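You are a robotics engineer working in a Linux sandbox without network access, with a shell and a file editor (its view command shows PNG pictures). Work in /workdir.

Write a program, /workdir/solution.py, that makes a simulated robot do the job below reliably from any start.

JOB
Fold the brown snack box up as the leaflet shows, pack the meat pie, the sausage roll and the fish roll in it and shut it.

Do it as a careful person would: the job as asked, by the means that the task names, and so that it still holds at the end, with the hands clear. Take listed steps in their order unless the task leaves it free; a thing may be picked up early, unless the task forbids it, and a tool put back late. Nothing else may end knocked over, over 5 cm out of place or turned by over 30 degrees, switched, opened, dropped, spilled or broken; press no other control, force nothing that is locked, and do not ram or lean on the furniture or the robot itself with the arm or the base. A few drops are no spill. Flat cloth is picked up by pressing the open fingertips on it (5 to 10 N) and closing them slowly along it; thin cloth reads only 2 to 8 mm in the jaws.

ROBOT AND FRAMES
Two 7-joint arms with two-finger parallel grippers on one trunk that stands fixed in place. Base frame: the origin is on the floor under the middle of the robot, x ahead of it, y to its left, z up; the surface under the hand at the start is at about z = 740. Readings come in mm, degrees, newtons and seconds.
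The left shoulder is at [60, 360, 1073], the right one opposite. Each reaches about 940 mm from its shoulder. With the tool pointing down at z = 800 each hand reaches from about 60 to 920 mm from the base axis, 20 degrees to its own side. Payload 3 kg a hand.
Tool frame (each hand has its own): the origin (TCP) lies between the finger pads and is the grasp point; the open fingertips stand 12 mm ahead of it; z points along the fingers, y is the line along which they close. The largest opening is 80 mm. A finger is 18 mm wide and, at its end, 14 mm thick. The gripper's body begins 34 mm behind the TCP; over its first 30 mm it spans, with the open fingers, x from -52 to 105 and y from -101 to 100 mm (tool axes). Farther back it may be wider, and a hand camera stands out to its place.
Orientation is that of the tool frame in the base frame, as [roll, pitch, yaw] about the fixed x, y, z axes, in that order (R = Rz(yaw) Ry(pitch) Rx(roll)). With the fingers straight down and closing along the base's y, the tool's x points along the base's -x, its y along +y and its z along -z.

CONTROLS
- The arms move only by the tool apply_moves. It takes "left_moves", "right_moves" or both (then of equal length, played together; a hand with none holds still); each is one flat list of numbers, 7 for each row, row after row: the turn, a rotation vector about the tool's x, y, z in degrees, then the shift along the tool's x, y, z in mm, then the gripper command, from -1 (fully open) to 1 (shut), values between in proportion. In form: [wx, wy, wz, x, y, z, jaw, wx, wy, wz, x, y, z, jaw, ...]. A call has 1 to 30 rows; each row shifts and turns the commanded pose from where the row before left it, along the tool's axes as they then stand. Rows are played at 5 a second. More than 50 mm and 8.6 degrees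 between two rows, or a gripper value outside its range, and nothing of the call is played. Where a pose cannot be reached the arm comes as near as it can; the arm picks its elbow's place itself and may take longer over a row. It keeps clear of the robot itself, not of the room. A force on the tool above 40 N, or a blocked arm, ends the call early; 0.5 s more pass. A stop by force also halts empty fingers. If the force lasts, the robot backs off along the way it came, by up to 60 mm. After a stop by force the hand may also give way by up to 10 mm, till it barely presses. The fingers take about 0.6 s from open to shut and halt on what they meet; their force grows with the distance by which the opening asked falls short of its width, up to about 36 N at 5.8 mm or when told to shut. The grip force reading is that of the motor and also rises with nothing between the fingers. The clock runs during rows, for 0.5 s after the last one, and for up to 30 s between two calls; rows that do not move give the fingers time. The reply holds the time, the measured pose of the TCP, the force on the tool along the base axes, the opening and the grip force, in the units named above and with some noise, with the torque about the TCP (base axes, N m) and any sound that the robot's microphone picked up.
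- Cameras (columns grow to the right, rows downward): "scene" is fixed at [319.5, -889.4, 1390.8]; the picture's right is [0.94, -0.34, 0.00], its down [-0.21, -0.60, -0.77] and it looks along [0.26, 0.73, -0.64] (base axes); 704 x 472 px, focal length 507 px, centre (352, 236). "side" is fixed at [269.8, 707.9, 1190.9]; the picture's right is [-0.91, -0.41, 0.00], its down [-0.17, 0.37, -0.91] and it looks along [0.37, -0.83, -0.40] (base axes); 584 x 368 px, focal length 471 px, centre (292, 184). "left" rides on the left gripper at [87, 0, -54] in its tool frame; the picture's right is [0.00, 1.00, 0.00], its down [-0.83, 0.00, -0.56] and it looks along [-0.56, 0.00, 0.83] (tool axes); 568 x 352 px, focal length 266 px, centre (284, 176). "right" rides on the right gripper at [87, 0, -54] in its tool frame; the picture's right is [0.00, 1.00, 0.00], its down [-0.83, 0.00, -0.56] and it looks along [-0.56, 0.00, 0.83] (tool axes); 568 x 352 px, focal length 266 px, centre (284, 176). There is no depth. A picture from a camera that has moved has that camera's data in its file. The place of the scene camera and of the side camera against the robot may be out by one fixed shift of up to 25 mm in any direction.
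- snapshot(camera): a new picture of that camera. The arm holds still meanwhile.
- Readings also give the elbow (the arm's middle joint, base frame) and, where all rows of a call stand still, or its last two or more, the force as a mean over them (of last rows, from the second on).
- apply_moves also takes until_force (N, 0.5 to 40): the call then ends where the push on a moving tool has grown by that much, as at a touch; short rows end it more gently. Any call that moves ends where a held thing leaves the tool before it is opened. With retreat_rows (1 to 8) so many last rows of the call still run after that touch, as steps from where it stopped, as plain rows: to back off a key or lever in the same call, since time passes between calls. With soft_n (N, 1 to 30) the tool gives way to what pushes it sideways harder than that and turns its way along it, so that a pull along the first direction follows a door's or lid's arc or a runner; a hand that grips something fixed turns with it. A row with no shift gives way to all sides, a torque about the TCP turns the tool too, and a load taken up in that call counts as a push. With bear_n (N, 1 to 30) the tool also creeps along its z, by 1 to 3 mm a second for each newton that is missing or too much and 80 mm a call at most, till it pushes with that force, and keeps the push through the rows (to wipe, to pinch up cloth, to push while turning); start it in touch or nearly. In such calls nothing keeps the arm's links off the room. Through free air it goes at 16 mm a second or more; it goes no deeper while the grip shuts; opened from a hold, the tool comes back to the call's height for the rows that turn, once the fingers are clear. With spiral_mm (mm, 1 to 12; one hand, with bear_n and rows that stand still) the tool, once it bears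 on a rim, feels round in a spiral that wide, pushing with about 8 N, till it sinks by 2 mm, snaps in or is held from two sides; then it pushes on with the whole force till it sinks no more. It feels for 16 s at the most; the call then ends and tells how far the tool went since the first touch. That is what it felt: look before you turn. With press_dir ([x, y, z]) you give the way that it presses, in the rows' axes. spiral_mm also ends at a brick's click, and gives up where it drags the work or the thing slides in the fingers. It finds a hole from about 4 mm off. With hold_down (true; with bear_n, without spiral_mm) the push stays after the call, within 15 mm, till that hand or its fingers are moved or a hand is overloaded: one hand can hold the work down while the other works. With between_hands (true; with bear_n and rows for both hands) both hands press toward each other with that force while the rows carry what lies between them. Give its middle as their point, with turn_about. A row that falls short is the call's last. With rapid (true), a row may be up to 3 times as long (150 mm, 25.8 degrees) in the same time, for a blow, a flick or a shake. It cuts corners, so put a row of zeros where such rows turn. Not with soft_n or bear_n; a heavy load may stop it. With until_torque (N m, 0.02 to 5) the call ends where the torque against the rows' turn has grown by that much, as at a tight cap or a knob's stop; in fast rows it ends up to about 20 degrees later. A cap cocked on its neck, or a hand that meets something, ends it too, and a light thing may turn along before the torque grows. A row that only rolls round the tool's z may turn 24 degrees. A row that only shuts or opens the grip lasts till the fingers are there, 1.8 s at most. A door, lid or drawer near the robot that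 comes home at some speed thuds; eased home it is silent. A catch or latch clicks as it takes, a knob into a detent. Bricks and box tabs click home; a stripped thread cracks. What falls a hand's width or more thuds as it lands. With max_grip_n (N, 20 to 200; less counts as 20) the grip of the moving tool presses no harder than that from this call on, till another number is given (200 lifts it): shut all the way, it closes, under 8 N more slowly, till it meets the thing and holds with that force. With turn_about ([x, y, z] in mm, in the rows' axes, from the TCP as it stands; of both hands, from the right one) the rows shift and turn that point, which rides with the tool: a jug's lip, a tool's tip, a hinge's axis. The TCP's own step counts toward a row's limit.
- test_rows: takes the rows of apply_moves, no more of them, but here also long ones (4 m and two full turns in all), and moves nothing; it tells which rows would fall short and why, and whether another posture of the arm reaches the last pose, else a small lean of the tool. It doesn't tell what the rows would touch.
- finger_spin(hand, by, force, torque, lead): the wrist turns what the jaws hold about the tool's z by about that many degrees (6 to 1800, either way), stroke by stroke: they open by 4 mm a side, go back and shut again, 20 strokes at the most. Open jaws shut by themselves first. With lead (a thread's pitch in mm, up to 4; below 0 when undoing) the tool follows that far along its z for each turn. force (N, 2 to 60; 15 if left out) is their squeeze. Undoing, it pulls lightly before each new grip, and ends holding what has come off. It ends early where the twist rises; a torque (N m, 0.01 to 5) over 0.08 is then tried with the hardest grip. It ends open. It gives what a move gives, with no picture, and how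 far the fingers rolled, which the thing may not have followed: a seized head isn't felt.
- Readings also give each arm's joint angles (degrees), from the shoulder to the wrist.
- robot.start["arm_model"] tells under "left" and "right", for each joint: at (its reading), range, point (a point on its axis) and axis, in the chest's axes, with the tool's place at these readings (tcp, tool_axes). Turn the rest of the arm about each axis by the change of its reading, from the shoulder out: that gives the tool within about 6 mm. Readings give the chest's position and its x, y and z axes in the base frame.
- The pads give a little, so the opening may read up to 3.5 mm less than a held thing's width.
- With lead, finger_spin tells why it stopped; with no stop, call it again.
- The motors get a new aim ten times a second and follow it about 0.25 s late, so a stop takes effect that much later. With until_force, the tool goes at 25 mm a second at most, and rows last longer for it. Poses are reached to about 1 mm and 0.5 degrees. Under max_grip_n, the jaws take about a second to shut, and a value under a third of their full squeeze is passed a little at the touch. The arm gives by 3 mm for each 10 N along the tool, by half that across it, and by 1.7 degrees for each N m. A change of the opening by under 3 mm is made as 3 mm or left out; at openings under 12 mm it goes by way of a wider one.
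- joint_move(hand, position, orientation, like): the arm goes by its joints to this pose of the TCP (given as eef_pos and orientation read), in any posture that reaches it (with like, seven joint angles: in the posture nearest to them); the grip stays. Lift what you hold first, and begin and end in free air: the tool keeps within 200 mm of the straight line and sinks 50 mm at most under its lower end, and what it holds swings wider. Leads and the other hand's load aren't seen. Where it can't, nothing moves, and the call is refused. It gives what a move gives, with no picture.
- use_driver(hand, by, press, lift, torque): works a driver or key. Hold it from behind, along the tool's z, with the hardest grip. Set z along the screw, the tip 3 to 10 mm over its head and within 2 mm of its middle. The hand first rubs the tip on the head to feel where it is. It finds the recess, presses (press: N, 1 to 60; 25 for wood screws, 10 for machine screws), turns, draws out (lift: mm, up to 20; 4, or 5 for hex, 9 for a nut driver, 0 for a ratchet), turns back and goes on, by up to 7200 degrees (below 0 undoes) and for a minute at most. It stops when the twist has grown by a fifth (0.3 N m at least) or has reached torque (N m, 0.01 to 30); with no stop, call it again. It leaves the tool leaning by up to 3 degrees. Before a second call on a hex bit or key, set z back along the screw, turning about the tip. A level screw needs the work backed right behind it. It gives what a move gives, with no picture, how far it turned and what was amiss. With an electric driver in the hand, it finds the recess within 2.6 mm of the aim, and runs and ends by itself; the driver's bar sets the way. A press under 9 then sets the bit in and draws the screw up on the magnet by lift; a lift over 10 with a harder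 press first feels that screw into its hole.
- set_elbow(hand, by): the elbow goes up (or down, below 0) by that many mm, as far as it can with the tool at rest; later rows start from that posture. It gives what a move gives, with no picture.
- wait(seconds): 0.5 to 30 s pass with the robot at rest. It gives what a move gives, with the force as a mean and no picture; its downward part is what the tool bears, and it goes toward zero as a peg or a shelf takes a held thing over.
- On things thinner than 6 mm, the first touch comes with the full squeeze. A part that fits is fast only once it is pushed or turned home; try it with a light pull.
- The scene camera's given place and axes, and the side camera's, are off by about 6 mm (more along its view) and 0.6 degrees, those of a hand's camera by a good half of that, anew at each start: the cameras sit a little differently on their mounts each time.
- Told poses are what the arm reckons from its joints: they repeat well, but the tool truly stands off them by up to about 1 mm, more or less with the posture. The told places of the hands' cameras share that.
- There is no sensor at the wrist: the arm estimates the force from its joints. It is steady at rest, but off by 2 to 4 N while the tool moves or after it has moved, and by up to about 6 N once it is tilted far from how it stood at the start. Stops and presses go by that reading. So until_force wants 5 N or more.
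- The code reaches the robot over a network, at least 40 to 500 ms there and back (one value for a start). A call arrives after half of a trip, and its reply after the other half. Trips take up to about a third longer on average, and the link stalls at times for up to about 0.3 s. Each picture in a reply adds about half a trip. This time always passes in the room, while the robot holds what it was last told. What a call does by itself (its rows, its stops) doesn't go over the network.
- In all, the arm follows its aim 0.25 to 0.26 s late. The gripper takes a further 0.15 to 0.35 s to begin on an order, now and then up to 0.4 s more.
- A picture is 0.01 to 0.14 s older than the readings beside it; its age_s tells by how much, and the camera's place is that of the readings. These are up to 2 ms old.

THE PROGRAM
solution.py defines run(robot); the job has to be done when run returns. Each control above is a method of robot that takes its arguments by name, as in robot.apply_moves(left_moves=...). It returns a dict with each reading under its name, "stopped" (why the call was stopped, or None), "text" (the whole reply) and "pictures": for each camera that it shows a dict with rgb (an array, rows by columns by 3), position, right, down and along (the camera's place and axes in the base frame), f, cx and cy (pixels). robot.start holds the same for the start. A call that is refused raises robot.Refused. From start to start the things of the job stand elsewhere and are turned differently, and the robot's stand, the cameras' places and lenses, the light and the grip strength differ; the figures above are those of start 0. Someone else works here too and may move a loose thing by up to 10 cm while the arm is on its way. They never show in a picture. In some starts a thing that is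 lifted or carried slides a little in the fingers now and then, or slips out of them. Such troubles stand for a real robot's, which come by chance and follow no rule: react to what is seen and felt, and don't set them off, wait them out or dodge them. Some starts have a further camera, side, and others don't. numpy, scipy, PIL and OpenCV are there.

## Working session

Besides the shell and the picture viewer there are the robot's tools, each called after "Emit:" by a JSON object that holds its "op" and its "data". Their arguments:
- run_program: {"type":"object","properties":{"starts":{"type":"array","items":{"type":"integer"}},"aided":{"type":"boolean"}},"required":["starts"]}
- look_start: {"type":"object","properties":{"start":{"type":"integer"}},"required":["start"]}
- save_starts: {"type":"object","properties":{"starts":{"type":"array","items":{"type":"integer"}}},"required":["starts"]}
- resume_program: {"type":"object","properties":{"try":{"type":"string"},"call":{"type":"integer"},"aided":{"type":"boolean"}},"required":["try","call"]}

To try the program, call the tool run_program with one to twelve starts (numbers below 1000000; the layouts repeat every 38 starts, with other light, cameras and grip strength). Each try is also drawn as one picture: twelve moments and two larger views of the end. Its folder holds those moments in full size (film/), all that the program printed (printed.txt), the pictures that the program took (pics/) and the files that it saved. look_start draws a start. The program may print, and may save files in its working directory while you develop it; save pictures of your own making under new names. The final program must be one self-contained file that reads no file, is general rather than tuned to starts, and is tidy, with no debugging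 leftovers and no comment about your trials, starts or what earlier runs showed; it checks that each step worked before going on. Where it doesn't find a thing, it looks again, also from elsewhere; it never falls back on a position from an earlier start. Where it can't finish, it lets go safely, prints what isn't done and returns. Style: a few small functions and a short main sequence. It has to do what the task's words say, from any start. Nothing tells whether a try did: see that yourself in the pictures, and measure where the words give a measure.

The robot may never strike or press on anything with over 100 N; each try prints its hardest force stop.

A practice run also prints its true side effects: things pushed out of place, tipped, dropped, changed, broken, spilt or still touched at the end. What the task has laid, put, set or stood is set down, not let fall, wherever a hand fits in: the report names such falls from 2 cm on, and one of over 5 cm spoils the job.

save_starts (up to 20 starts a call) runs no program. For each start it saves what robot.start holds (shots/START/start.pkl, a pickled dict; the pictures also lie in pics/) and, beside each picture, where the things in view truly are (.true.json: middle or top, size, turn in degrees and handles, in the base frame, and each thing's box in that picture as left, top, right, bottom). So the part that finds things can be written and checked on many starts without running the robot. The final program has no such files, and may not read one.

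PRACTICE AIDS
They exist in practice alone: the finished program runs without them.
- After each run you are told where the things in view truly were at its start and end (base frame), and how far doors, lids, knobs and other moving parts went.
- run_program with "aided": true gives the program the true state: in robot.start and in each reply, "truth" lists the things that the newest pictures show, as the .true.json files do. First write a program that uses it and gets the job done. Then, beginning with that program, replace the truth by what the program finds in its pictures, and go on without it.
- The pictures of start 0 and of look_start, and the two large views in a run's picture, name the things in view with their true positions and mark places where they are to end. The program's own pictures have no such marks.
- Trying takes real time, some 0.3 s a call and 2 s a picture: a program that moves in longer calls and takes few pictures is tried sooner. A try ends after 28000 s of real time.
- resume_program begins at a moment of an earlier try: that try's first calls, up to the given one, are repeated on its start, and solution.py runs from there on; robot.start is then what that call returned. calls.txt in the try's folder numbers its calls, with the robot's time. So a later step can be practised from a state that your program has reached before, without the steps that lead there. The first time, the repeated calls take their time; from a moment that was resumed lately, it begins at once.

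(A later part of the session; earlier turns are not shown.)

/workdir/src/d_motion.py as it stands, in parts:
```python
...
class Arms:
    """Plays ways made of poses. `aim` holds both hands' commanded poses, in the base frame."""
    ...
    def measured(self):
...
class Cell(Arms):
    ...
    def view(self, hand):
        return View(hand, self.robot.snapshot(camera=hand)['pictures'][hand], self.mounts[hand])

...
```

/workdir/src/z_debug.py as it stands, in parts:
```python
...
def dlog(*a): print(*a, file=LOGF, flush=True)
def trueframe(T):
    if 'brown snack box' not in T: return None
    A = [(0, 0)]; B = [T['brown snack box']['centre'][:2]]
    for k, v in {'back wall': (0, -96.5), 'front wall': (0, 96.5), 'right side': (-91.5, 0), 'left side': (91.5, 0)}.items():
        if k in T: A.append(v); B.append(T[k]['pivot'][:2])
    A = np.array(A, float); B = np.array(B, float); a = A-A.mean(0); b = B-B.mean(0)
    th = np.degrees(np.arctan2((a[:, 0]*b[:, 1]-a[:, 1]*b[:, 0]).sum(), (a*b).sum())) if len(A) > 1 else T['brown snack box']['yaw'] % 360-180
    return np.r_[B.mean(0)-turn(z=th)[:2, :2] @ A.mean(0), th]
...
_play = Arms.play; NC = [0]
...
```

Emit:
{"op": "run_program", "data": {"starts": [18,34,35,22,27], "aided": true}}

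```text
start 18: the program ran to its end; ended at 118 s after 67 calls; force stops 0; side effects: none; picture: runs/082_start18/film.png
truly, at the start (base frame, mm): brown snack box middle [546.0, -108.0, 741.0], turned 180.0 degrees; meat pie middle [449.0, 214.0, 753.0], turned 61.0 degrees; brown snack box inside top [546.0, -110.0, 743.0], turned 180.0 degrees; sausage roll middle [597.0, 192.0, 753.0], turned 77.0 degrees; fish roll middle [654.0, 291.0, 752.0], turned 3.0 degrees; brown snack box right side middle [428.0, -107.0, 741.0], turned to 0.0 degrees (shut 90.0, open 0.0); brown snack box front wall middle [547.0, 15.0, 741.0], turned to -0.0 degrees (shut 90.0, open 0.0); brown snack box right front ear middle [429.0, 15.0, 741.0], turned to -0.0 degrees (shut 90.0, open 0.0); brown snack box back wall middle [545.0, -231.0, 741.0], turned to -0.0 degrees (shut 90.0, open 0.0); brown snack box inner wall middle [547.0, 75.0, 741.0], turned to -0.0 degrees (shut 90.0, open 0.0); brown snack box wall top middle [547.0, 45.0, 741.0], turned to -0.0 degrees (shut 90.0, open 0.0); brown snack box left side middle [664.0, -109.0, 741.0], turned to 0.0 degrees (shut 90.0, open 0.0); brown snack box right back ear middle [427.0, -230.0, 741.0], turned to 0.0 degrees (shut 90.0, open 0.0); brown snack box left front ear middle [665.0, 14.0, 741.0], turned to -0.0 degrees (shut 90.0, open 0.0); brown snack box left back ear middle [663.0, -231.0, 741.0], turned to 0.0 degrees (shut 90.0, open 0.0); brown snack box lid middle [544.0, -349.0, 741.0], turned to 0.0 degrees (shut 90.0, open 0.0)
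truly, at the end (base frame, mm): brown snack box middle [490.0, -106.0, 741.0], turned -178.0 degrees; meat pie middle [448.0, 339.0, 753.0], turned 89.0 degrees; brown snack box inside top [490.0, -107.0, 743.0], turned -178.0 degrees; sausage roll middle [545.0, 368.0, 753.0], turned 90.0 degrees; fish roll middle [654.0, 291.0, 752.0], turned 3.0 degrees; brown snack box right front ear middle [386.0, 14.0, 767.0], turned to -11.8 degrees (shut 90.0, open 0.0); brown snack box wall top middle [485.0, 48.0, 742.0], turned to -0.0 degrees (shut 90.0, open 0.0); brown snack box front wall middle [486.0, 18.0, 742.0], turned to 0.0 degrees (shut 90.0, open 0.0); brown snack box inner wall middle [485.0, 77.0, 742.0], turned to 0.1 degrees (shut 90.0, open 0.0); brown snack box right side middle [395.0, -108.0, 768.0], turned to 83.8 degrees (shut 90.0, open 0.0); brown snack box lid middle [496.0, -347.0, 741.0], turned to -0.0 degrees (shut 90.0, open 0.0); brown snack box lid flap middle [500.0, -460.0, 742.0], turned to 0.0 degrees (shut 90.0, open 0.0); brown snack box left lid wing middle [604.0, -347.0, 742.0], turned to 0.0 degrees (shut 90.0, open 0.0); brown snack box right lid wing middle [389.0, -353.0, 741.0], turned to 0.0 degrees (shut 90.0, open 0.0); brown snack box right back ear middle [393.0, -230.0, 767.0], turned to -11.8 degrees (shut 90.0, open 0.0); brown snack box back wall middle [493.0, -229.0, 741.0], turned to 0.0 degrees (shut 90.0, open 0.0)
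truly, parts that move: brown snack box right side turns from 90 (shut) to 0 (open) degrees: 0 at the start, 0 to 146.8 on the way, 83.8 at the end; brown snack box front wall turns from 90 (shut) to 0 (open) degrees: -0 at the start, -0 to 1 on the way, 0 at the end; brown snack box right front ear turns from 90 (shut) to 0 (open) degrees: -0 at the start, -27.9 to 1.1 on the way, -11.8 at the end; brown snack box back wall turns from 90 (shut) to 0 (open) degrees: -0 at the start, -0 to -0 on the way, 0 at the end; brown snack box inner wall turns from 90 (shut) to 0 (open) degrees: -0 at the start, -0 to 0.1 on the way, 0.1 at the end; brown snack box wall top turns from 90 (shut) to 0 (open) degrees: -0 at the start, -0 to -0 on the way, -0 at the end; brown snack box left side turns from 90 (shut) to 0 (open) degrees: 0 at the start, 0 to 0.3 on the way, 0.3 at the end; brown snack box right back ear turns from 90 (shut) to 0 (open) degrees: 0 at the start, -27.9 to 0 on the way, -11.8 at the end
Could not fold up the near side: the near front ear stands at 1 degrees.

start 34: the program ran to its end; ended at 103 s after 52 calls; force stops 0; side effects: none; picture: runs/082_start34/film.png
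truly, at the start (base frame, mm): brown snack box middle [677.0, -123.0, 741.0], turned -164.0 degrees; meat pie middle [612.0, 270.0, 753.0], turned 49.0 degrees; brown snack box inside top [677.0, -125.0, 743.0], turned -164.0 degrees; sausage roll middle [723.0, 307.0, 753.0], turned 81.0 degrees; fish roll middle [796.0, 133.0, 752.0], turned 22.0 degrees; brown snack box right side middle [563.0, -156.0, 741.0], turned to 0.0 degrees (shut 90.0, open 0.0); brown snack box right back ear middle [597.0, -274.0, 741.0], turned to 0.0 degrees (shut 90.0, open 0.0); brown snack box right front ear middle [530.0, -38.0, 741.0], turned to -0.0 degrees (shut 90.0, open 0.0); brown snack box back wall middle [711.0, -242.0, 741.0], turned to -0.0 degrees (shut 90.0, open 0.0); brown snack box front wall middle [643.0, -5.0, 741.0], turned to -0.0 degrees (shut 90.0, open 0.0); brown snack box right lid wing middle [640.0, -388.0, 741.0], turned to 0.0 degrees (shut 90.0, open 0.0); brown snack box wall top middle [635.0, 24.0, 741.0], turned to -0.0 degrees (shut 90.0, open 0.0); brown snack box inner wall middle [626.0, 52.0, 741.0], turned to -0.0 degrees (shut 90.0, open 0.0); brown snack box lid middle [743.0, -355.0, 741.0], turned to 0.0 degrees (shut 90.0, open 0.0); brown snack box left side middle [790.0, -91.0, 741.0], turned to 0.0 degrees (shut 90.0, open 0.0); brown snack box left back ear middle [824.0, -209.0, 741.0], turned to 0.0 degrees (shut 90.0, open 0.0)
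truly, at the end (base frame, mm): brown snack box middle [644.0, -123.0, 742.0], turned -178.0 degrees; meat pie middle [612.0, 270.0, 753.0], turned 49.0 degrees; brown snack box inside top [644.0, -124.0, 743.0], turned -178.0 degrees; sausage roll middle [723.0, 307.0, 753.0], turned 81.0 degrees; fish roll middle [640.0, 382.0, 752.0], turned 90.0 degrees; brown snack box right front ear middle [538.0, -5.0, 767.0], turned to -12.0 degrees (shut 90.0, open 0.0); brown snack box wall top middle [637.0, 30.0, 742.0], turned to -0.0 degrees (shut 90.0, open 0.0); brown snack box inner wall middle [636.0, 60.0, 742.0], turned to 0.0 degrees (shut 90.0, open 0.0); brown snack box front wall middle [638.0, 1.0, 742.0], turned to 0.3 degrees (shut 90.0, open 0.0); brown snack box right side middle [549.0, -126.0, 768.0], turned to 84.0 degrees (shut 90.0, open 0.0); brown snack box lid middle [653.0, -364.0, 741.0], turned to 0.0 degrees (shut 90.0, open 0.0); brown snack box lid flap middle [658.0, -477.0, 742.0], turned to 0.0 degrees (shut 90.0, open 0.0); brown snack box left lid wing middle [761.0, -363.0, 742.0], turned to 0.0 degrees (shut 90.0, open 0.0); brown snack box right lid wing middle [546.0, -372.0, 742.0], turned to 0.0 degrees (shut 90.0, open 0.0); brown snack box right back ear middle [548.0, -249.0, 767.0], turned to -12.0 degrees (shut 90.0, open 0.0); brown snack box back wall middle [649.0, -246.0, 742.0], turned to -0.0 degrees (shut 90.0, open 0.0)
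truly, parts that move: brown snack box right side turns from 90 (shut) to 0 (open) degrees: 0 at the start, 0 to 146.8 on the way, 84 at the end; brown snack box right back ear turns from 90 (shut) to 0 (open) degrees: 0 at the start, -27.9 to 0 on the way, -12 at the end; brown snack box right front ear turns from 90 (shut) to 0 (open) degrees: -0 at the start, -27.9 to 0.1 on the way, -12 at the end; brown snack box back wall turns from 90 (shut) to 0 (open) degrees: -0 at the start, -0 to -0 on the way, -0 at the end; brown snack box front wall turns from 90 (shut) to 0 (open) degrees: -0 at the start, -0 to 1 on the way, 0.3 at the end; brown snack box right lid wing turns from 90 (shut) to 0 (open) degrees: 0 at the start, 0 to 0 on the way, 0 at the end; brown snack box wall top turns from 90 (shut) to 0 (open) degrees: -0 at the start, -0 to -0 on the way, -0 at the end; brown snack box inner wall turns from 90 (shut) to 0 (open) degrees: -0 at the start, -0 to -0 on the way, 0 at the end

start 35: the program ran to its end; ended at 101 s after 68 calls; force stops 0; side effects: none; picture: runs/082_start35/film.png
truly, at the start (base frame, mm): brown snack box middle [633.0, -260.0, 741.0], turned 147.0 degrees; meat pie middle [568.0, 111.0, 753.0], turned -79.0 degrees; brown snack box inside top [632.0, -262.0, 743.0], turned 147.0 degrees; sausage roll middle [712.0, 93.0, 753.0], turned 25.0 degrees; fish roll middle [839.0, 12.0, 752.0], turned 145.0 degrees; brown snack box back wall middle [565.0, -363.0, 741.0], turned to -0.0 degrees (shut 90.0, open 0.0); brown snack box left side middle [731.0, -325.0, 741.0], turned to -0.0 degrees (shut 90.0, open 0.0); brown snack box left back ear middle [663.0, -428.0, 741.0], turned to 0.0 degrees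 (shut 90.0, open 0.0); brown snack box right side middle [534.0, -195.0, 741.0], turned to 0.0 degrees (shut 90.0, open 0.0); brown snack box right back ear middle [467.0, -297.0, 741.0], turned to 0.0 degrees (shut 90.0, open 0.0); brown snack box front wall middle [701.0, -157.0, 741.0], turned to -0.0 degrees (shut 90.0, open 0.0); brown snack box lid middle [499.0, -461.0, 741.0], turned to 0.0 degrees (shut 90.0, open 0.0); brown snack box left front ear middle [799.0, -223.0, 741.0], turned to -0.0 degrees (shut 90.0, open 0.0); brown snack box wall top middle [717.0, -132.0, 741.0], turned to -0.0 degrees (shut 90.0, open 0.0); brown snack box left lid wing middle [588.0, -524.0, 741.0], turned to 0.0 degrees (shut 90.0, open 0.0); brown snack box right front ear middle [602.0, -93.0, 741.0], turned to -0.0 degrees (shut 90.0, open 0.0)
truly, at the end (base frame, mm): brown snack box middle [633.0, -260.0, 741.0], turned 147.0 degrees; meat pie middle [568.0, 250.0, 753.0], turned -90.0 degrees; brown snack box inside top [632.0, -262.0, 743.0], turned 147.0 degrees; sausage roll middle [712.0, 248.0, 753.0], turned 90.0 degrees; fish roll middle [837.0, 79.0, 752.0], turned 144.0 degrees; brown snack box right front ear middle [602.0, -93.0, 741.0], turned to -0.0 degrees (shut 90.0, open 0.0); brown snack box wall top middle [717.0, -132.0, 741.0], turned to -0.0 degrees (shut 90.0, open 0.0); brown snack box front wall middle [701.0, -157.0, 741.0], turned to -0.0 degrees (shut 90.0, open 0.0); brown snack box inner wall middle [733.0, -108.0, 741.0], turned to -0.0 degrees (shut 90.0, open 0.0); brown snack box lid middle [499.0, -461.0, 741.0], turned to 0.0 degrees (shut 90.0, open 0.0); brown snack box lid flap middle [437.0, -556.0, 741.0], turned to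 0.0 degrees (shut 90.0, open 0.0); brown snack box right side middle [534.0, -195.0, 741.0], turned to 0.0 degrees (shut 90.0, open 0.0); brown snack box left lid wing middle [588.0, -524.0, 741.0], turned to 0.0 degrees (shut 90.0, open 0.0); brown snack box right lid wing middle [408.0, -405.0, 741.0], turned to 0.0 degrees (shut 90.0, open 0.0); brown snack box back wall middle [565.0, -363.0, 741.0], turned to -0.0 degrees (shut 90.0, open 0.0); brown snack box left front ear middle [799.0, -223.0, 741.0], turned to -0.0 degrees (shut 90.0, open 0.0)
truly, parts that move: brown snack box back wall turns from 90 (shut) to 0 (open) degrees: -0 at the start, -0 to -0 on the way, -0 at the end; brown snack box left side turns from 90 (shut) to 0 (open) degrees: -0 at the start, -0 to -0 on the way, -0 at the end; brown snack box left back ear turns from 90 (shut) to 0 (open) degrees: 0 at the start, 0 to 0 on the way, 0 at the end; brown snack box right side turns from 90 (shut) to 0 (open) degrees: 0 at the start, 0 to 0 on the way, 0 at the end; brown snack box right back ear turns from 90 (shut) to 0 (open) degrees: 0 at the start, 0 to 0 on the way, 0 at the end; brown snack box front wall turns from 90 (shut) to 0 (open) degrees: -0 at the start, -0 to -0 on the way, -0 at the end; brown snack box lid turns from 90 (shut) to 0 (open) degrees: 0 at the start, 0 to 0 on the way, 0 at the end; brown snack box left front ear turns from 90 (shut) to 0 (open) degrees: -0 at the start, -0 to -0 on the way, -0 at the end
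Could not clear the table: there is no free spot on the table.

start 22: the program ran to its end; ended at 81 s after 49 calls; force stops 0; side effects: none; picture: runs/082_start22/film.png
truly, at the start (base frame, mm): brown snack box middle [562.0, -247.0, 741.0], turned 180.0 degrees; meat pie middle [485.0, 56.0, 753.0], turned -116.0 degrees; brown snack box inside top [562.0, -249.0, 743.0], turned 180.0 degrees; sausage roll middle [729.0, 5.0, 753.0], turned 107.0 degrees; fish roll middle [621.0, 63.0, 752.0], turned -106.0 degrees; brown snack box back wall middle [562.0, -371.0, 741.0], turned to -0.0 degrees (shut 90.0, open 0.0); brown snack box right side middle [444.0, -247.0, 741.0], turned to 0.0 degrees (shut 90.0, open 0.0); brown snack box right back ear middle [444.0, -370.0, 741.0], turned to 0.0 degrees (shut 90.0, open 0.0); brown snack box left side middle [681.0, -248.0, 741.0], turned to 0.0 degrees (shut 90.0, open 0.0); brown snack box left back ear middle [680.0, -370.0, 741.0], turned to 0.0 degrees (shut 90.0, open 0.0); brown snack box inner wall middle [563.0, -65.0, 741.0], turned to -0.0 degrees (shut 90.0, open 0.0); brown snack box lid middle [562.0, -489.0, 741.0], turned to 0.0 degrees (shut 90.0, open 0.0); brown snack box front wall middle [563.0, -124.0, 741.0], turned to -0.0 degrees (shut 90.0, open 0.0); brown snack box wall top middle [563.0, -94.0, 741.0], turned to -0.0 degrees (shut 90.0, open 0.0); brown snack box right lid wing middle [454.0, -492.0, 741.0], turned to 0.0 degrees (shut 90.0, open 0.0); brown snack box right front ear middle [445.0, -124.0, 741.0], turned to -0.0 degrees (shut 90.0, open 0.0)
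truly, at the end (base frame, mm): brown snack box middle [562.0, -247.0, 741.0], turned 180.0 degrees; meat pie middle [486.0, 56.0, 753.0], turned -118.0 degrees; brown snack box inside top [562.0, -249.0, 743.0], turned 180.0 degrees; sausage roll middle [729.0, 5.0, 753.0], turned 107.0 degrees; fish roll middle [628.0, 249.0, 752.0], turned -90.0 degrees; brown snack box right front ear middle [445.0, -124.0, 741.0], turned to -0.0 degrees (shut 90.0, open 0.0); brown snack box wall top middle [563.0, -94.0, 741.0], turned to -0.0 degrees (shut 90.0, open 0.0); brown snack box front wall middle [563.0, -124.0, 741.0], turned to -0.0 degrees (shut 90.0, open 0.0); brown snack box inner wall middle [563.0, -65.0, 741.0], turned to -0.0 degrees (shut 90.0, open 0.0); brown snack box lid middle [562.0, -489.0, 741.0], turned to 0.0 degrees (shut 90.0, open 0.0); brown snack box lid flap middle [562.0, -602.0, 741.0], turned to 0.0 degrees (shut 90.0, open 0.0); brown snack box right side middle [444.0, -247.0, 741.0], turned to 0.0 degrees (shut 90.0, open 0.0); brown snack box left lid wing middle [670.0, -492.0, 741.0], turned to 0.0 degrees (shut 90.0, open 0.0); brown snack box right lid wing middle [454.0, -492.0, 741.0], turned to 0.0 degrees (shut 90.0, open 0.0); brown snack box back wall middle [562.0, -371.0, 741.0], turned to -0.0 degrees (shut 90.0, open 0.0); brown snack box left front ear middle [681.0, -125.0, 741.0], turned to -0.0 degrees (shut 90.0, open 0.0)
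truly, parts that move: brown snack box back wall turns from 90 (shut) to 0 (open) degrees: -0 at the start, -0 to -0 on the way, -0 at the end; brown snack box right side turns from 90 (shut) to 0 (open) degrees: 0 at the start, 0 to 0 on the way, 0 at the end; brown snack box right back ear turns from 90 (shut) to 0 (open) degrees: 0 at the start, 0 to 0 on the way, 0 at the end; brown snack box left side turns from 90 (shut) to 0 (open) degrees: 0 at the start, 0 to 0 on the way, 0 at the end; brown snack box left back ear turns from 90 (shut) to 0 (open) degrees: 0 at the start, 0 to 0 on the way, 0 at the end; brown snack box inner wall turns from 90 (shut) to 0 (open) degrees: -0 at the start, -0 to -0 on the way, -0 at the end; brown snack box lid turns from 90 (shut) to 0 (open) degrees: 0 at the start, 0 to 0 on the way, 0 at the end; brown snack box front wall turns from 90 (shut) to 0 (open) degrees: -0 at the start, -0 to -0 on the way, -0 at the end
Could not clear the table: the meat pie is not in the fingers.

start 27: the program ran to its end; ended at 42 s after 27 calls; force stops 1, the hardest at 40 N; side effects: none; picture: runs/082_start27/film.png
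truly, at the start (base frame, mm): brown snack box middle [569.0, -95.0, 741.0], turned -150.0 degrees; meat pie middle [422.0, 224.0, 753.0], turned 30.0 degrees; brown snack box inside top [570.0, -96.0, 743.0], turned -150.0 degrees; sausage roll middle [735.0, 234.0, 753.0], turned 107.0 degrees; fish roll middle [578.0, 320.0, 752.0], turned 176.0 degrees; brown snack box left back ear middle [732.0, -143.0, 741.0], turned to 0.0 degrees (shut 90.0, open 0.0); brown snack box left side middle [672.0, -36.0, 741.0], turned to 0.0 degrees (shut 90.0, open 0.0); brown snack box back wall middle [630.0, -202.0, 741.0], turned to -0.0 degrees (shut 90.0, open 0.0); brown snack box left lid wing middle [784.0, -254.0, 741.0], turned to 0.0 degrees (shut 90.0, open 0.0); brown snack box lid middle [688.0, -304.0, 741.0], turned to 0.0 degrees (shut 90.0, open 0.0); leaflet middle [941.0, -103.0, 873.0], turned -83.0 degrees; brown snack box left front ear middle [611.0, 70.0, 741.0], turned to -0.0 degrees (shut 90.0, open 0.0); brown snack box right back ear middle [527.0, -260.0, 741.0], turned to 0.0 degrees (shut 90.0, open 0.0); brown snack box right side middle [466.0, -153.0, 741.0], turned to 0.0 degrees (shut 90.0, open 0.0); brown snack box front wall middle [508.0, 13.0, 741.0], turned to -0.0 degrees (shut 90.0, open 0.0); brown snack box wall top middle [493.0, 38.0, 741.0], turned to -0.0 degrees (shut 90.0, open 0.0)
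truly, at the end (base frame, mm): brown snack box middle [528.0, -103.0, 742.0], turned -164.0 degrees; meat pie middle [422.0, 224.0, 753.0], turned 30.0 degrees; brown snack box inside top [529.0, -104.0, 743.0], turned -164.0 degrees; sausage roll middle [735.0, 234.0, 753.0], turned 107.0 degrees; fish roll middle [578.0, 320.0, 752.0], turned 176.0 degrees; brown snack box right front ear middle [381.0, -17.0, 742.0], turned to 0.4 degrees (shut 90.0, open 0.0); brown snack box front wall middle [494.0, 16.0, 742.0], turned to 0.1 degrees (shut 90.0, open 0.0); brown snack box wall top middle [486.0, 44.0, 742.0], turned to 0.1 degrees (shut 90.0, open 0.0); brown snack box inner wall middle [478.0, 73.0, 742.0], turned to 0.2 degrees (shut 90.0, open 0.0); brown snack box right side middle [415.0, -135.0, 742.0], turned to 0.1 degrees (shut 90.0, open 0.0); brown snack box left lid wing middle [699.0, -309.0, 742.0], turned to 0.3 degrees (shut 90.0, open 0.0); brown snack box lid middle [594.0, -335.0, 741.0], turned to 0.4 degrees (shut 90.0, open 0.0); brown snack box left back ear middle [675.0, -188.0, 742.0], turned to -0.2 degrees (shut 90.0, open 0.0); brown snack box lid flap middle [625.0, -444.0, 742.0], turned to 0.1 degrees (shut 90.0, open 0.0); brown snack box left front ear middle [608.0, 47.0, 745.0], turned to 6.6 degrees (shut 90.0, open 0.0); brown snack box back wall middle [562.0, -221.0, 742.0], turned to -0.5 degrees (shut 90.0, open 0.0)
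truly, parts that move: brown snack box left back ear turns from 90 (shut) to 0 (open) degrees: 0 at the start, -0.2 to 0 on the way, -0.2 at the end; brown snack box left side turns from 90 (shut) to 0 (open) degrees: 0 at the start, 0 to 0 on the way, 0 at the end; brown snack box back wall turns from 90 (shut) to 0 (open) degrees: -0 at the start, -0.5 to -0 on the way, -0.5 at the end; brown snack box left lid wing turns from 90 (shut) to 0 (open) degrees: 0 at the start, 0 to 0.3 on the way, 0.3 at the end; brown snack box lid turns from 90 (shut) to 0 (open) degrees: 0 at the start, 0 to 3.5 on the way, 0.4 at the end; brown snack box left front ear turns from 90 (shut) to 0 (open) degrees: -0 at the start, -0 to 24.9 on the way, 6.6 at the end; brown snack box right back ear turns from 90 (shut) to 0 (open) degrees: 0 at the start, 0 to 0 on the way, 0 at the end; brown snack box right side turns from 90 (shut) to 0 (open) degrees: 0 at the start, 0 to 0.1 on the way, 0.1 at the end
Could not lay the card along the edge: stopped in row 16 (left hand): the force on the tool passed its limit at 40 N (the readings are from after the stop); the commanded pose is now the measured one.
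```

```bash
cd /workdir; for s in 18 34 35 22 27; do echo == $s; cut -c1-330 runs/082_start$s/log.txt; done
```

```text
== 18
[0] find the card
  [20] survey [ 545.4 -107.9   -0.3] err [-0.8 -0.3  0.2] n=1110 q [9, 18, 29, 112, -11, 52, -46] [4, -2, -4, 137, 0, 45, -90]
  edge 378.0720533665234 {'left': array([ 1. ,  1.1, -8.3,  0.5,  0.4, -0.2]), 'right': array([ 3.7,  0.8, -3.9, -0.1,  0.1, -0.4])}
[20] clear the table
  [29] sight z=150 meat pie [447.  213.1  61.8] off [1.6 2.6 0.3] err [-1.7  1.3] 1
  [32] sight z=42 meat pie [446.  211.2  61.4] off [2.1 0.  0.4] err [-3.9  1.3] 0
    hold meat pie 50.8 2.5 [446.5 212.2   6.   61.6   0.    0.   50. ]
    hold meat pie 50.8 1.8 [446.5 212.2  39.   61.6   0.    0.   50. ]
    hold meat pie 50.8 2.2 [448. 336.  39.  90.   0.   0.  50.]
  [52] sight z=150 sausage roll [596.7 194.   76.9] off [1.6 1.3 0.2] err [1.9 0.7] -0
  [56] sight z=42 sausage roll [597.8 198.7  76.6] off [4.8 0.  0.3] err [6.7 0.7] -0
    hold sausage roll 35.4 1.2 [597.3 196.4   6.   76.7   0.    0.   35. ]
    hold sausage roll 35.4 2.1 [597.3 196.4  39.   76.7   0.    0.   35. ]
    hold sausage roll 35.4 2.0 [544. 372.  39.  90.   0.   0.  35.]
[73] lay the card along the edge
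  [88] look [ 485.6 -107.1    0.2] err [-0.5 -0.4  0.1] n=249 q [14, 0, 26, 135, 0, 45, -51] [2, -3, -5, 132, 0, 50, -93]
[88] fold up the near side
    [109.1] L[ 515.4  -32.1   -0.1 -179.8  -12.    -0.     0. ] e[2.6 0.2 4.1] F[ 3.8 -1.3  9.5] 0.0/20.5 R[ 425.5 -102.3   15.     0.2    0.1  -25.     0. ] e[-0.3  1.   6. ] F[-1.4 -1.9 11. ] 0.0/20.3
    [109.9] L[ 515.4  -32.1   -0.1 -179.8  -12.    -0.     0. ] e[2.6 0.3 4.1] F[ 3.8 -1.3  9.6] 0.0/20.2 R[ 425.5 -102.3   15.     0.2    0.1  -25.     0. ] e[-0.3  1.   6. ] F[-1.2 -1.8 10.9] 0.0/20.6
  [118] look [ 489.2 -105.8    1.7] err [-0.4 -0.1  0.2] n=280 ns=84/84 nfe=1/-12 nbe=-13/-12 q [11, -9, 34, 144, 7, 44, -51] [11, -12, -14, 143, -4, 49, -91]
== 34
[0] find the card
  [20] survey [ 676.4 -125.7   15.9] err [-0.3 -2.3 -0.1] n=1027 q [6, 24, 34, 106, -16, 55, -44] [-7, 1, 5, 133, 0, 46, -91]
  edge 529.9335558266733 {'left': array([ 0.1,  0.7,  3.9, -0.1, -0.3,  0. ]), 'right': array([-2. ,  2.2, -3.5,  0.2, -0.1,  0.5])}
[20] clear the table
  [29] sight z=150 fish roll [797.5 132.7  22.2] off [1.4 0.3 0.3] err [ 1.3 -0.9] 0
  [33] sight z=42 fish roll [799.9 134.1  21.7] off [2.8 0.4 0.5] err [ 4.  -0.5] -0
    hold fish roll 27.4 1.4 [798.7 133.4   6.   22.    0.    0.   27. ]
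    hold fish roll 27.4 1.2 [798.7 133.4  39.   22.    0.    0.   27. ]
    hold fish roll 27.4 1.6 [640. 384.  39.  90.   0.   0.  27.]
[52] lay the card along the edge
  [69] look [ 637.6 -123.5    0.2] err [-0.1 -2.1 -0.2] n=252 q [-4, 22, 45, 113, -19, 53, -24] [-8, 33, 8, 81, -5, 66, -106]
[69] fold up the near side
    [93.3] L[ 667.3  -48.4   -0.1 -179.8  -12.    -0.     0. ] e[2.1 0.1 5.2] F[ 3.9 -1.8  8.5] 0.0/25.6 R[ 577.4 -118.7   15.     0.2    0.1  -25.     0. ] e[0.6 0.8 6.4] F[-2.7  0.5 12.9] 0.0/26.3
    [94.2] L[ 667.3  -48.4   -0.1 -179.8  -12.    -0.     0. ] e[2.1 0.1 5.2] F[ 3.8 -1.8  8.6] 0.0/26.6 R[ 577.4 -118.7   15.     0.2    0.1  -25.     0. ] e[0.6 0.8 6.4] F[-2.7  0.4 12.9] 0.0/26.5
    [97.5] L[ 667.3  -48.4   -0.1 -179.8  -12.    -0.     0. ] e[0.9 0.3 5.1] F[ 2.7 -2.3  7.9] 0.0/26.7 R[ 502.9 -118.9   86.2    0.2    0.1  -25.     0. ] e[0.3 0.5 0.4] F[ 1.7  2.  -0.3] 0.0/26.4
  [102] look [ 643.3 -125.2    2.2] err [-0.3 -2.6  0.1] n=273 ns=83/84 nfe=-12/-12 nbe=-12/-12 q [-13, 18, 50, 118, -18, 51, -42] [47, 22, -56, 112, 21, 58, -108]
== 35
[0] find the card
  [21] survey [ 631.3 -261.   -33.4] err [-1.3 -0.6  0.1] n=835 q [22, 41, 32, 80, -22, 66, -33] [-20, 4, 3, 129, 0, 47, -106]
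  edge 479.8985505472704 {'left': array([ 0.7, -1.2,  1.9,  0.3, -0.1, -0.2]), 'right': array([-3.2, -0.1,  4.7, -0.1, -0.1,  0. ])}
[21] clear the table
  [30] sight z=150 meat pie [567.  112.  -78.3] off [0.6 2.7 0.4] err [-1.2 -0.8] 1
  [34] sight z=42 meat pie [566.6 113.4 -78.6] off [1.5 0.  0.3] err [-2.6 -0.9] 0
    hold meat pie 50.6 2.1 [566.8 112.7   6.  -78.4   0.    0.   50. ]
    hold meat pie 50.6 2.5 [566.8 112.7  39.  -78.4   0.    0.   50. ]
    hold meat pie 50.6 2.0 [568. 252.  39. -90.   0.   0.  50.]
  [55] sight z=150 sausage roll [712.9  93.6  25.4] off [1.1 0.  0.2] err [1.1 0.1] 0
  [59] sight z=42 sausage roll [717.3  95.5  25. ] off [4.8 0.2 0.3] err [ 5.9 -0. ] 0
    [63.9] L[715.1  94.5   6.   25.2   0.    0.   35. ] e[-0.4  0.1 -0.6] F[-0.9  0.3  0.1] 35.0/1.7 R[ 570. -510.  220.   90.    0.    0.   80.] e[ 0.1  0.8 -0.1] F[0.  0.4 0.8] 80.0/0.0 stopped in row 1 (left hand): the held thing left the tool; the commanded pose is now the measured one
    hold sausage roll 35.0 1.6 [715.1  94.5   6.   25.2   0.    0.   35. ]
    hold sausage roll 35.0 1.8 [715.1  94.5  39.   25.2   0.    0.   35. ]
    hold sausage roll 35.0 2.0 [712. 252.  39.  90.   0.   0.  35.]
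  [83] sight z=155 fish roll [844.9   6.7 -34.3] off [9.1 0.9 0.4] err [ 7.8 -1.2] 1
  [86] sight z=47 sausage roll [855.7  68.2 -35.8] off [25.7 57.   1.5] err [220.  -67.5] 54
  [90] sight z=156 fish roll [850.1  68.  -35.7] off [4.4 3.5 0.1] err [17.1 -1.3] 0
  [94] sight z=46 fish roll [842.9  73.5 -35.5] off [9.1 0.3 0.1] err [ 8. -1.] 0
  FAILED there is no free spot on the table
  [101] look [ 631.5 -261.4  -33.4] err [-1.1 -1.   0.1] n=277 q [9, 43, 40, 80, -28, 68, -71] [-21, -10, 3, 141, 0, 49, -76]
== 22
[0] find the card
  [23] survey [ 562.8 -249.9   -0.2] err [ 0.4 -2.7 -0.1] n=1083 q [21, 40, 32, 81, -22, 66, -34] [-22, 4, 6, 129, 0, 47, -105]
  edge 380.87088296155076 {'left': array([ 1.7, -1. ,  7.6,  0.1,  0.1, -0. ]), 'right': array([-2.9, -4.6, -3.8,  0.1,  0.4,  0.6])}
[23] clear the table
  [33] sight z=150 fish roll [623.1  63.8  73.5] off [4.1 0.2 0.5] err [ 1.4 -1.8] -0
  [38] sight z=42 fish roll [624.3  66.1  73.6] off [2.5 0.5 0.1] err [ 3.9 -2.3] -0
    hold fish roll 27.3 1.6 [623.7  65.    6.   73.5   0.    0.   27. ]
    hold fish roll 27.3 1.1 [623.7  65.   39.   73.5   0.    0.   27. ]
    hold fish roll 27.3 1.5 [628. 252.  39.  90.   0.   0.  27.]
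  [60] sight z=150 meat pie [485.   52.9  63.8] off [2.5 4.8 0.1] err [-2.8 -1.4] -0
  [64] sight z=42 meat pie [484.2  51.1  63.7] off [2.  0.1 0. ] err [-4.8 -1.4] -0
    hold meat pie 50.5 1.9 [484.6  52.    6.   63.8   0.    0.   50. ]
    [71.5] L[484.6  52.   39.   63.8   0.    0.   50. ] e[ 0.2 -0.6 -0.8] F[ 0.9 -0.2 -1.4] 49.9/0.0 R[ 569. -504.  220.   90.    0.    0.   80.] e[ 0.5 -0.2  0.2] F[-0.9  2.   1. ] 80.0/0.1 stopped in row 5 (left hand): the held thing left the tool; the commanded pose is now the measured one
    hold meat pie 49.9 0.1 [484.6  52.   39.   63.8   0.    0.   50. ]
  FAILED the meat pie is not in the fingers
  [80] look [ 562.6 -249.9   -0.2] err [ 0.3 -2.6  0.1] n=392 q [22, 19, 28, 112, -11, 52, -34] [-23, 5, 5, 124, 0, 52, -108]
== 27
[0] find the card
  [19] survey [571.  -95.7  29.4] err [ 1.8 -0.9 -0.3] n=1138 q [3, 20, 33, 110, -14, 53, -47] [-5, 1, 7, 133, 0, 46, -88]
  edge 381.67903650156615 {'left': array([ 1.5, -2.2, -1.2, -0.2,  0. ,  0.2]), 'right': array([-3.6, -0.4, -0.6, -0.2, -0.1,  0.5])}
[19] clear the table
[25] lay the card along the edge
    [33.8] L[586.7  69.    2.8   3.6   0.9 -15.    0. ] e[-7.1 23.5  0.6] F[ 0.4 -0.1  1.6] 10.0/0.1 R[ 611.6 -451.4    2.8    3.6    0.9  -15.     0. ] e[115.7  42.8   0.9] F[ 0.9 -0.3  0.3] 0.0/30.3 stopped in row 16 (left hand): the force on the tool passed its limit at 40 N (the readings are from after the stop); the command
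  FAILED stopped in row 16 (left hand): the force on the tool passed its limit at 40 N (the readings are from after the stop); the commanded pose is now the measured one
  [42] look [ 529.9 -104.4   15.8] err [ 1.6 -1.4 -0.1] n=335 ffe=0/7 q [-37, 21, 86, 131, -28, 51, 7] [-10, 25, 14, 95, -7, 61, -113]
```

View /workdir/runs/082_start27/film.png

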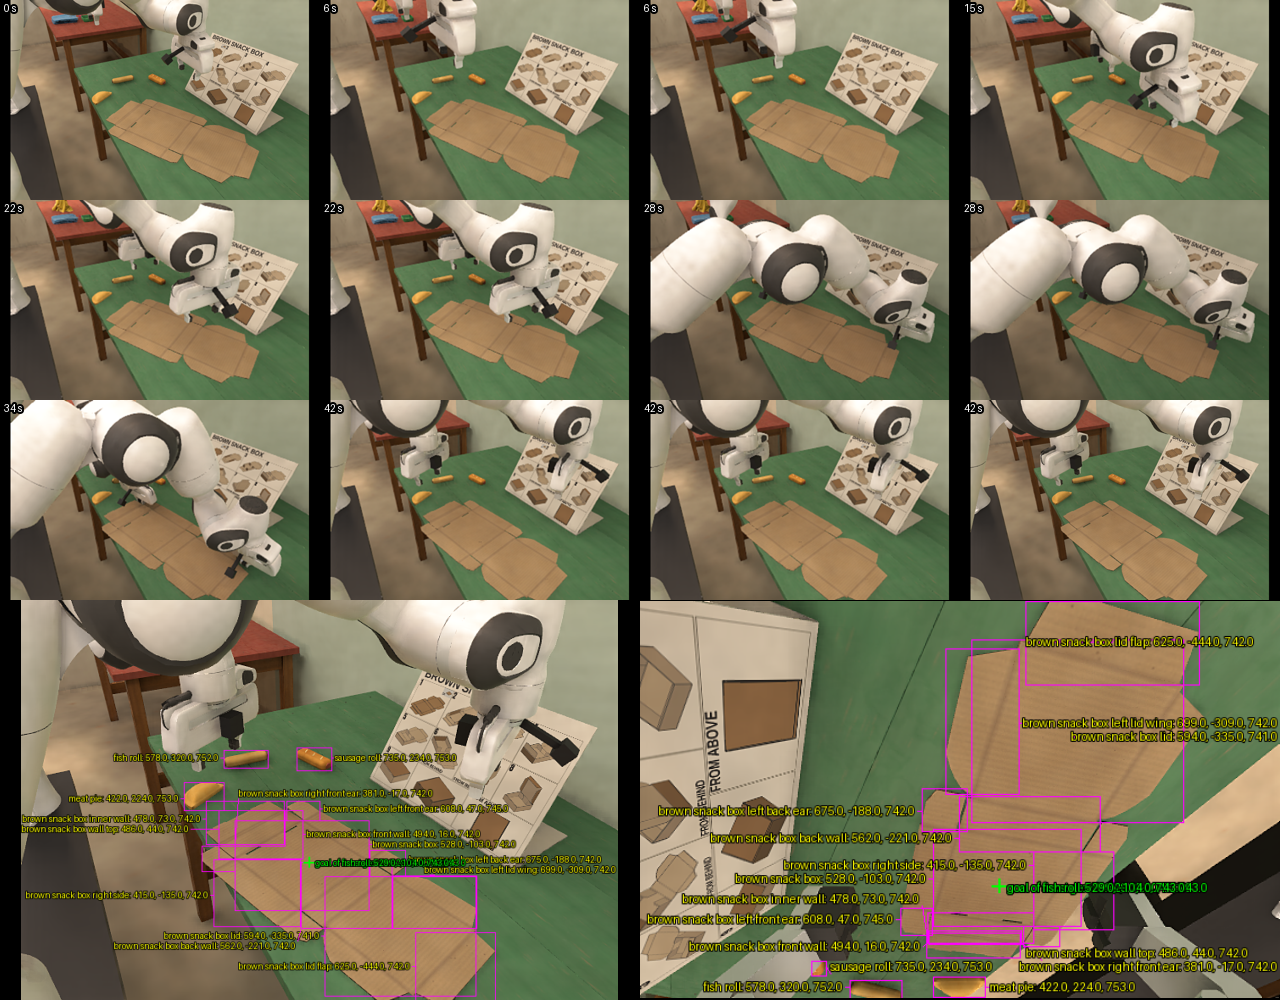

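```bash
cd /workdir; cat runs/082_start27/calls.txt; ls runs/082_start27 runs/082_start27/film; cat dev/mont.py; cat dev/tv1.py | head -40
```

```text
1 1.3 s apply_moves
2 3.9 s apply_moves
3 3.9 s snapshot
4 4.0 s snapshot
5 5.7 s apply_moves
6 8.8 s apply_moves
7 8.9 s snapshot
8 9.0 s snapshot
9 9.8 s apply_moves
10 15.2 s apply_moves
11 15.2 s snapshot
12 15.4 s snapshot
13 16.2 s apply_moves
14 19.4 s apply_moves
15 19.4 s snapshot
16 19.5 s snapshot
17 21.7 s apply_moves
18 24.8 s apply_moves
19 24.9 s snapshot
20 27.9 s apply_moves
21 30.1 s apply_moves
22 33.8 s apply_moves
23 36.2 s apply_moves
24 37.5 s apply_moves
25 41.6 s apply_moves
26 41.6 s snapshot
27 41.7 s snapshot
runs/082_start27:
calls.txt
film
film.png
log.pkl
log.txt
pics
printed.txt
solution.py

runs/082_start27/film:
00_0s.png
01_6s.png
02_6s.png
03_15s.png
04_22s.png
05_22s.png
06_28s.png
07_28s.png
08_34s.png
09_42s.png
10_42s.png
11_42s.png
import sys,glob
from PIL import Image, ImageDraw
# usage: mont.py run pattern cols scale [first last] [crop l t r b]
run=sorted(glob.glob('/workdir/runs/*'))[-1] if sys.argv[1]=='-' else glob.glob(f'/workdir/runs/{sys.argv[1]}*')[0]
fs=sorted(f for f in glob.glob(f'{run}/pics/*.png') if any(p in f.split('/')[-1] for p in sys.argv[2].split(',')))
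if sys.argv[2]=='film': fs=sorted(glob.glob(f'{run}/film/*.png'))
cols=int(sys.argv[3]); sc=float(sys.argv[4])
if len(sys.argv)>6: fs=fs[int(sys.argv[5]):(int(sys.argv[6]) or None)]
ims=[]
for f in fs:
    im=Image.open(f).convert('RGB')
    if len(sys.argv)>7: im=im.crop(tuple(int(v) for v in sys.argv[7:11]))
    im=im.resize((int(im.width*sc),int(im.height*sc)),Image.LANCZOS); ImageDraw.Draw(im).text((2,2),f.split('/')[-1],fill=(255,255,0)); ims.append(im)
w=max(i.width for i in ims); h=max(i.height for i in ims)
W=Image.new('RGB',(w*cols,h*((len(ims)+cols-1)//cols)))
for i,im in enumerate(ims): W.paste(im,((i%cols)*w,(i//cols)*h))
W.save('/workdir/dev/t.png'); print(run,len(ims),W.size)
import pickle,time,sys
exec(open('/workdir/src/a_head.py').read()+open('/workdir/src/b_vision.py').read())
from PIL import Image
np.set_printoptions(precision=2,suppress=True,linewidth=160)
def trueframe(T):
    T={t['name'].replace('brown snack box ',''):t for t in T}
    A=[(0,0)];B=[T['brown snack box']['centre'][:2]]
    for k,v in {'back wall': (0,-96.5), 'front wall': (0,96.5), 'right side': (-91.5,0), 'left side': (91.5,0)}.items():
        if k in T: A.append(v);B.append(T[k]['pivot'][:2])
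    for k,v in {'lid':(0,-241.2),'lid flap':(0,-354.7),'inner wall':(0,182.6)}.items():
        if k in T: A.append(v);B.append(T[k]['centre'][:2])
    A=np.array(A,float);B=np.array(B,float);a=A-A.mean(0);b=B-B.mean(0)
    th=np.degrees(np.arctan2((a[:,0]*b[:,1]-a[:,1]*b[:,0]).sum(),(a*b).sum()))
    return np.r_[B.mean(0)-turn(z=th)[:2,:2]@A.mean(0),th]
def draw(v,st,reach=3):
    im=cv2.resize(v.picture['rgb'],None,fx=2,fy=2,interpolation=cv2.INTER_CUBIC)
    for o in outlines(st): cv2.polylines(im,[np.round(16*(2*v.project(o)+.5)).astype(np.int32)],True,(0,0,255),1,cv2.LINE_AA,4)
    for p in match_edges(v,st,reach)[3]: cv2.circle(im,tuple(int(round(x)) for x in 2*p+.5),1,(255,0,0),-1)
    return im
if __name__=='__main__':
  res=[]
  for s in (34,28,5,16,35,27,10,22):
    V=pickle.load(open(f'/workdir/runs/081_start{s}/views.pkl','rb')); M={h:np.zeros(6) for h in HANDS}
    t0=time.time(); views=[View(h,p,M[h]) for h,p,_,_ in V]; tf=trueframe(sum((v[3] for v in V),[]))
    st=search(views[:2],np.zeros(3+len(CREASES))); t1=time.time()
    sl=np.r_[50,50,20,np.full(len(CREASES),0.05)]
    s1,n1=fit_edges(views,st,sl); s2,n2=fit_edges(views,s1,sl,True); s2,n2=fit_edges(views,s2,sl,True)
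    each=[fit_edges([v],s2,sl) for v in views]
    print(s,'true',tf,'coarse',st[:3]-tf,'uncal',s1[:3]-tf,n1,'cal',s2[:3]-tf,n2,f'{t1-t0:.1f} {time.time()-t1:.1f}s'); print('   ',M['left'],M['right'],[e[1] for e in each])
    for v in views:
        f,fa,ac,se=match_edges(v,s2,3); P=rim_points(s2)[0][f]+fa
        sc=((v.project(P+rim_points(s2)[2][f])-v.project(P))*ac).sum(1)
        res+=list(zip(f,((se-v.project(P))*ac).sum(1)/sc,sc))
    if s==35: Image.fromarray(np.vstack([np.hstack([draw(v,s2) for v in views[i:i+2]]) for i in (0,2)])).resize((1704,1056)).save('/workdir/dev/t.png')
  res=np.array(res); keys={}
  for i,r,sc in res:
      i=int(i); keys.setdefault((list(PANELS)[RIM[0][i]],*np.round(RIM[3][i],2)),[]).append((r,*RIM[1][i]))
  for k,v in keys.items():
      v=np.array(v)
      if len(v)>10: print(k[0],np.array(k[1:]),v[:,1:].mean(0).round(),len(v),np.median(v[:,0]).round(2))
```

```bash
cd /workdir; cat > dev/x1.py <<'EOF'
_go=Arms.go
def play(self, path, **guard):
    s=None
    if len(path)>12 and STEP[0].startswith('lay'):
        for i in range(0,len(path),3):
            s=_play(self,path[i:i+3],**guard); r=self.reading; e=(self.measured()-path[min(i+2,len(path)-1)])[:,:3]
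            dlog(i,self.aim[0],e[0],e[1],np.array(r['left_force']),np.array(r['right_force']),r['left_opening'],np.array(r['left_joint angles']).round(),s)
            if i%6==0: self.view('left'); dlog('    ',trueframe(TRUTH),TRUTH.get('left front ear',{}).get('now'))
            if s: raise SystemExit
        raise SystemExit
    return _play(self,path,**guard)
Arms.play=play
EOF
python mk.py last="along the edge" tries=1 resume=082_start27:clear extra=dev/x1.py
```

```text
try 082_start27 call 18 [['18', '24.8', 's', 'apply_moves'], ['19', '24.9', 's', 'snapshot'], ['20', '27.9', 's', 'apply_moves']]
1108 lines
```

Emit:
{"op": "resume_program", "data": {"try": "082_start27", "call": 18, "aided": true}}

```text
start 27: the program ran to its end; ended at 42 s after 17 calls; force stops 0; side effects: none; picture: runs/083_start27/film.png
truly, at the start (base frame, mm): brown snack box middle [569.0, -95.0, 741.0], turned -150.0 degrees; meat pie middle [422.0, 224.0, 753.0], turned 30.0 degrees; brown snack box inside top [570.0, -96.0, 743.0], turned -150.0 degrees; sausage roll middle [735.0, 234.0, 753.0], turned 107.0 degrees; fish roll middle [578.0, 320.0, 752.0], turned 176.0 degrees; brown snack box left back ear middle [732.0, -143.0, 741.0], turned to 0.0 degrees (shut 90.0, open 0.0); brown snack box left side middle [672.0, -36.0, 741.0], turned to 0.0 degrees (shut 90.0, open 0.0); brown snack box back wall middle [630.0, -202.0, 741.0], turned to -0.0 degrees (shut 90.0, open 0.0); brown snack box left lid wing middle [784.0, -254.0, 741.0], turned to 0.0 degrees (shut 90.0, open 0.0); brown snack box lid middle [688.0, -304.0, 741.0], turned to 0.0 degrees (shut 90.0, open 0.0); leaflet middle [941.0, -103.0, 873.0], turned -83.0 degrees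; brown snack box left front ear middle [611.0, 70.0, 741.0], turned to -0.0 degrees (shut 90.0, open 0.0); brown snack box right back ear middle [527.0, -260.0, 741.0], turned to 0.0 degrees (shut 90.0, open 0.0); brown snack box right side middle [466.0, -153.0, 741.0], turned to 0.0 degrees (shut 90.0, open 0.0); brown snack box front wall middle [508.0, 13.0, 741.0], turned to -0.0 degrees (shut 90.0, open 0.0); brown snack box wall top middle [493.0, 38.0, 741.0], turned to -0.0 degrees (shut 90.0, open 0.0)
truly, at the end (base frame, mm): brown snack box middle [500.0, -101.0, 742.0], turned -177.0 degrees; meat pie middle [422.0, 224.0, 753.0], turned 30.0 degrees; brown snack box inside top [500.0, -103.0, 743.0], turned -177.0 degrees; sausage roll middle [735.0, 234.0, 753.0], turned 107.0 degrees; fish roll middle [578.0, 320.0, 752.0], turned 176.0 degrees; brown snack box left front ear middle [611.0, 28.0, 742.0], turned to 0.0 degrees (shut 90.0, open 0.0); brown snack box lid flap middle [521.0, -456.0, 742.0], turned to 0.0 degrees (shut 90.0, open 0.0); brown snack box wall top middle [491.0, 51.0, 741.0], turned to 0.0 degrees (shut 90.0, open 0.0); brown snack box inner wall middle [489.0, 81.0, 742.0], turned to 0.0 degrees (shut 90.0, open 0.0); brown snack box front wall middle [493.0, 22.0, 742.0], turned to -0.0 degrees (shut 90.0, open 0.0); brown snack box left lid wing middle [622.0, -339.0, 742.0], turned to 0.1 degrees (shut 90.0, open 0.0); brown snack box lid middle [515.0, -342.0, 741.0], turned to -0.0 degrees (shut 90.0, open 0.0); brown snack box left side middle [618.0, -94.0, 742.0], turned to 0.0 degrees (shut 90.0, open 0.0); brown snack box right front ear middle [375.0, 14.0, 742.0], turned to 0.0 degrees (shut 90.0, open 0.0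); brown snack box right lid wing middle [407.0, -352.0, 742.0], turned to 0.0 degrees (shut 90.0, open 0.0); brown snack box left back ear middle [625.0, -217.0, 742.0], turned to 0.0 degrees (shut 90.0, open 0.0)
truly, parts that move: brown snack box left back ear turns from 90 (shut) to 0 (open) degrees: 0 at the start, 0 to 0 on the way, 0 at the end; brown snack box left side turns from 90 (shut) to 0 (open) degrees: 0 at the start, 0 to 0 on the way, 0 at the end; brown snack box back wall turns from 90 (shut) to 0 (open) degrees: -0 at the start, -0 to -0 on the way, -0 at the end; brown snack box left lid wing turns from 90 (shut) to 0 (open) degrees: 0 at the start, 0 to 0.1 on the way, 0.1 at the end; brown snack box lid turns from 90 (shut) to 0 (open) degrees: 0 at the start, 0 to 0 on the way, -0 at the end; brown snack box left front ear turns from 90 (shut) to 0 (open) degrees: -0 at the start, -0 to -0 on the way, 0 at the end; brown snack box right back ear turns from 90 (shut) to 0 (open) degrees: 0 at the start, 0 to 0 on the way, 0 at the end; brown snack box right side turns from 90 (shut) to 0 (open) degrees: 0 at the start, 0 to 0 on the way, 0 at the end
```

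```bash
cd /workdir; cat runs/083*/log.txt
```

```text
[25] lay the card along the edge
0 [573.4 100.8   2.8  27.6   7.  -13.3   0. ] [1.8 1.4 1.2] [-0.1 -0.4  0.4] [-1.2 -0.5  1.5] [1.5 0.8 0.6] 0.0 [ -2.  41.  28. 118. -68.  31. 108.] None
     [564.9 -93.3  27.7] 0.0
3 [575.2  98.9   2.8  25.    6.3 -13.6   0. ] [2.1 1.1 0.8] [ 0.4 -0.2  0.4] [0.5 0.6 0.5] [1.4 1.3 0.7] 0.0 [ -2.  41.  28. 118. -69.  30. 106.] None
6 [576.9  96.6   2.8  22.3   5.7 -13.9   0. ] [1.4 1.7 0.9] [ 0.4 -0.9  0.2] [-0.1  0.9  1.2] [ 2.4  1.3 -0.4] 0.0 [ -2.  41.  28. 118. -69.  30. 103.] None
     [550.2 -92.6  22.1] 0.0
9 [578.6  93.9   2.8  19.6   5.  -14.1   0. ] [1.8 1.1 1.2] [ 0.  -0.   0.4] [-1.2  1.4  1.3] [1.7 0.  2.1] 0.0 [ -2.  42.  28. 118. -70.  30. 101.] None
12 [580.3  90.8   2.8  16.9   4.4 -14.3   0. ] [2.5 1.7 0.8] [-0.1 -0.5  0.3] [ 0.8 -0.6  0.8] [1.4 1.4 0.6] 0.0 [ -2.  42.  28. 117. -70.  29.  98.] None
     [535.9 -94.9  16.6] -0.0
15 [581.8  87.2   2.8  14.3   3.7 -14.5   0. ] [2.1 0.8 1.1] [-0.2 -0.3  0.2] [-0.1  0.8  0.5] [ 2.2  0.5 -0.5] 0.0 [ -2.  42.  28. 117. -70.  29.  96.] None
18 [583.3  83.3   2.8  11.6   3.  -14.7   0. ] [2.1 1.4 1.1] [-0.6  0.   0.5] [-0.3  1.1  1.1] [ 2.6 -0.2  0.4] 0.0 [ -3.  43.  29. 116. -71.  28.  94.] None
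     [522.1 -97.9  11.3] 0.0
21 [584.5  78.9   2.8   8.9   2.3 -14.8   0. ] [2.  1.  1.1] [0.2 0.  0.4] [-1.3  1.1  0.3] [ 1.5 -0.9  0.3] 0.0 [ -3.  43.  29. 116. -71.  28.  91.] None
24 [585.7  74.1   2.8   6.2   1.6 -14.9   0. ] [1.7 1.  1. ] [-0.5 -0.6  0.2] [-0.6  0.7  1.2] [1.1 1.6 1.7] 0.0 [ -4.  44.  30. 115. -72.  28.  89.] None
     [ 507.  -100.5    5.9] 0.0
27 [586.7  69.    2.8   3.6   0.9 -15.    0. ] [1.8 1.1 1. ] [-0.4  0.2  0.9] [-0.7  0.6 -0.3] [ 1.4 -1.1  1.3] 0.0 [ -4.  45.  31. 115. -72.  28.  87.] None
```

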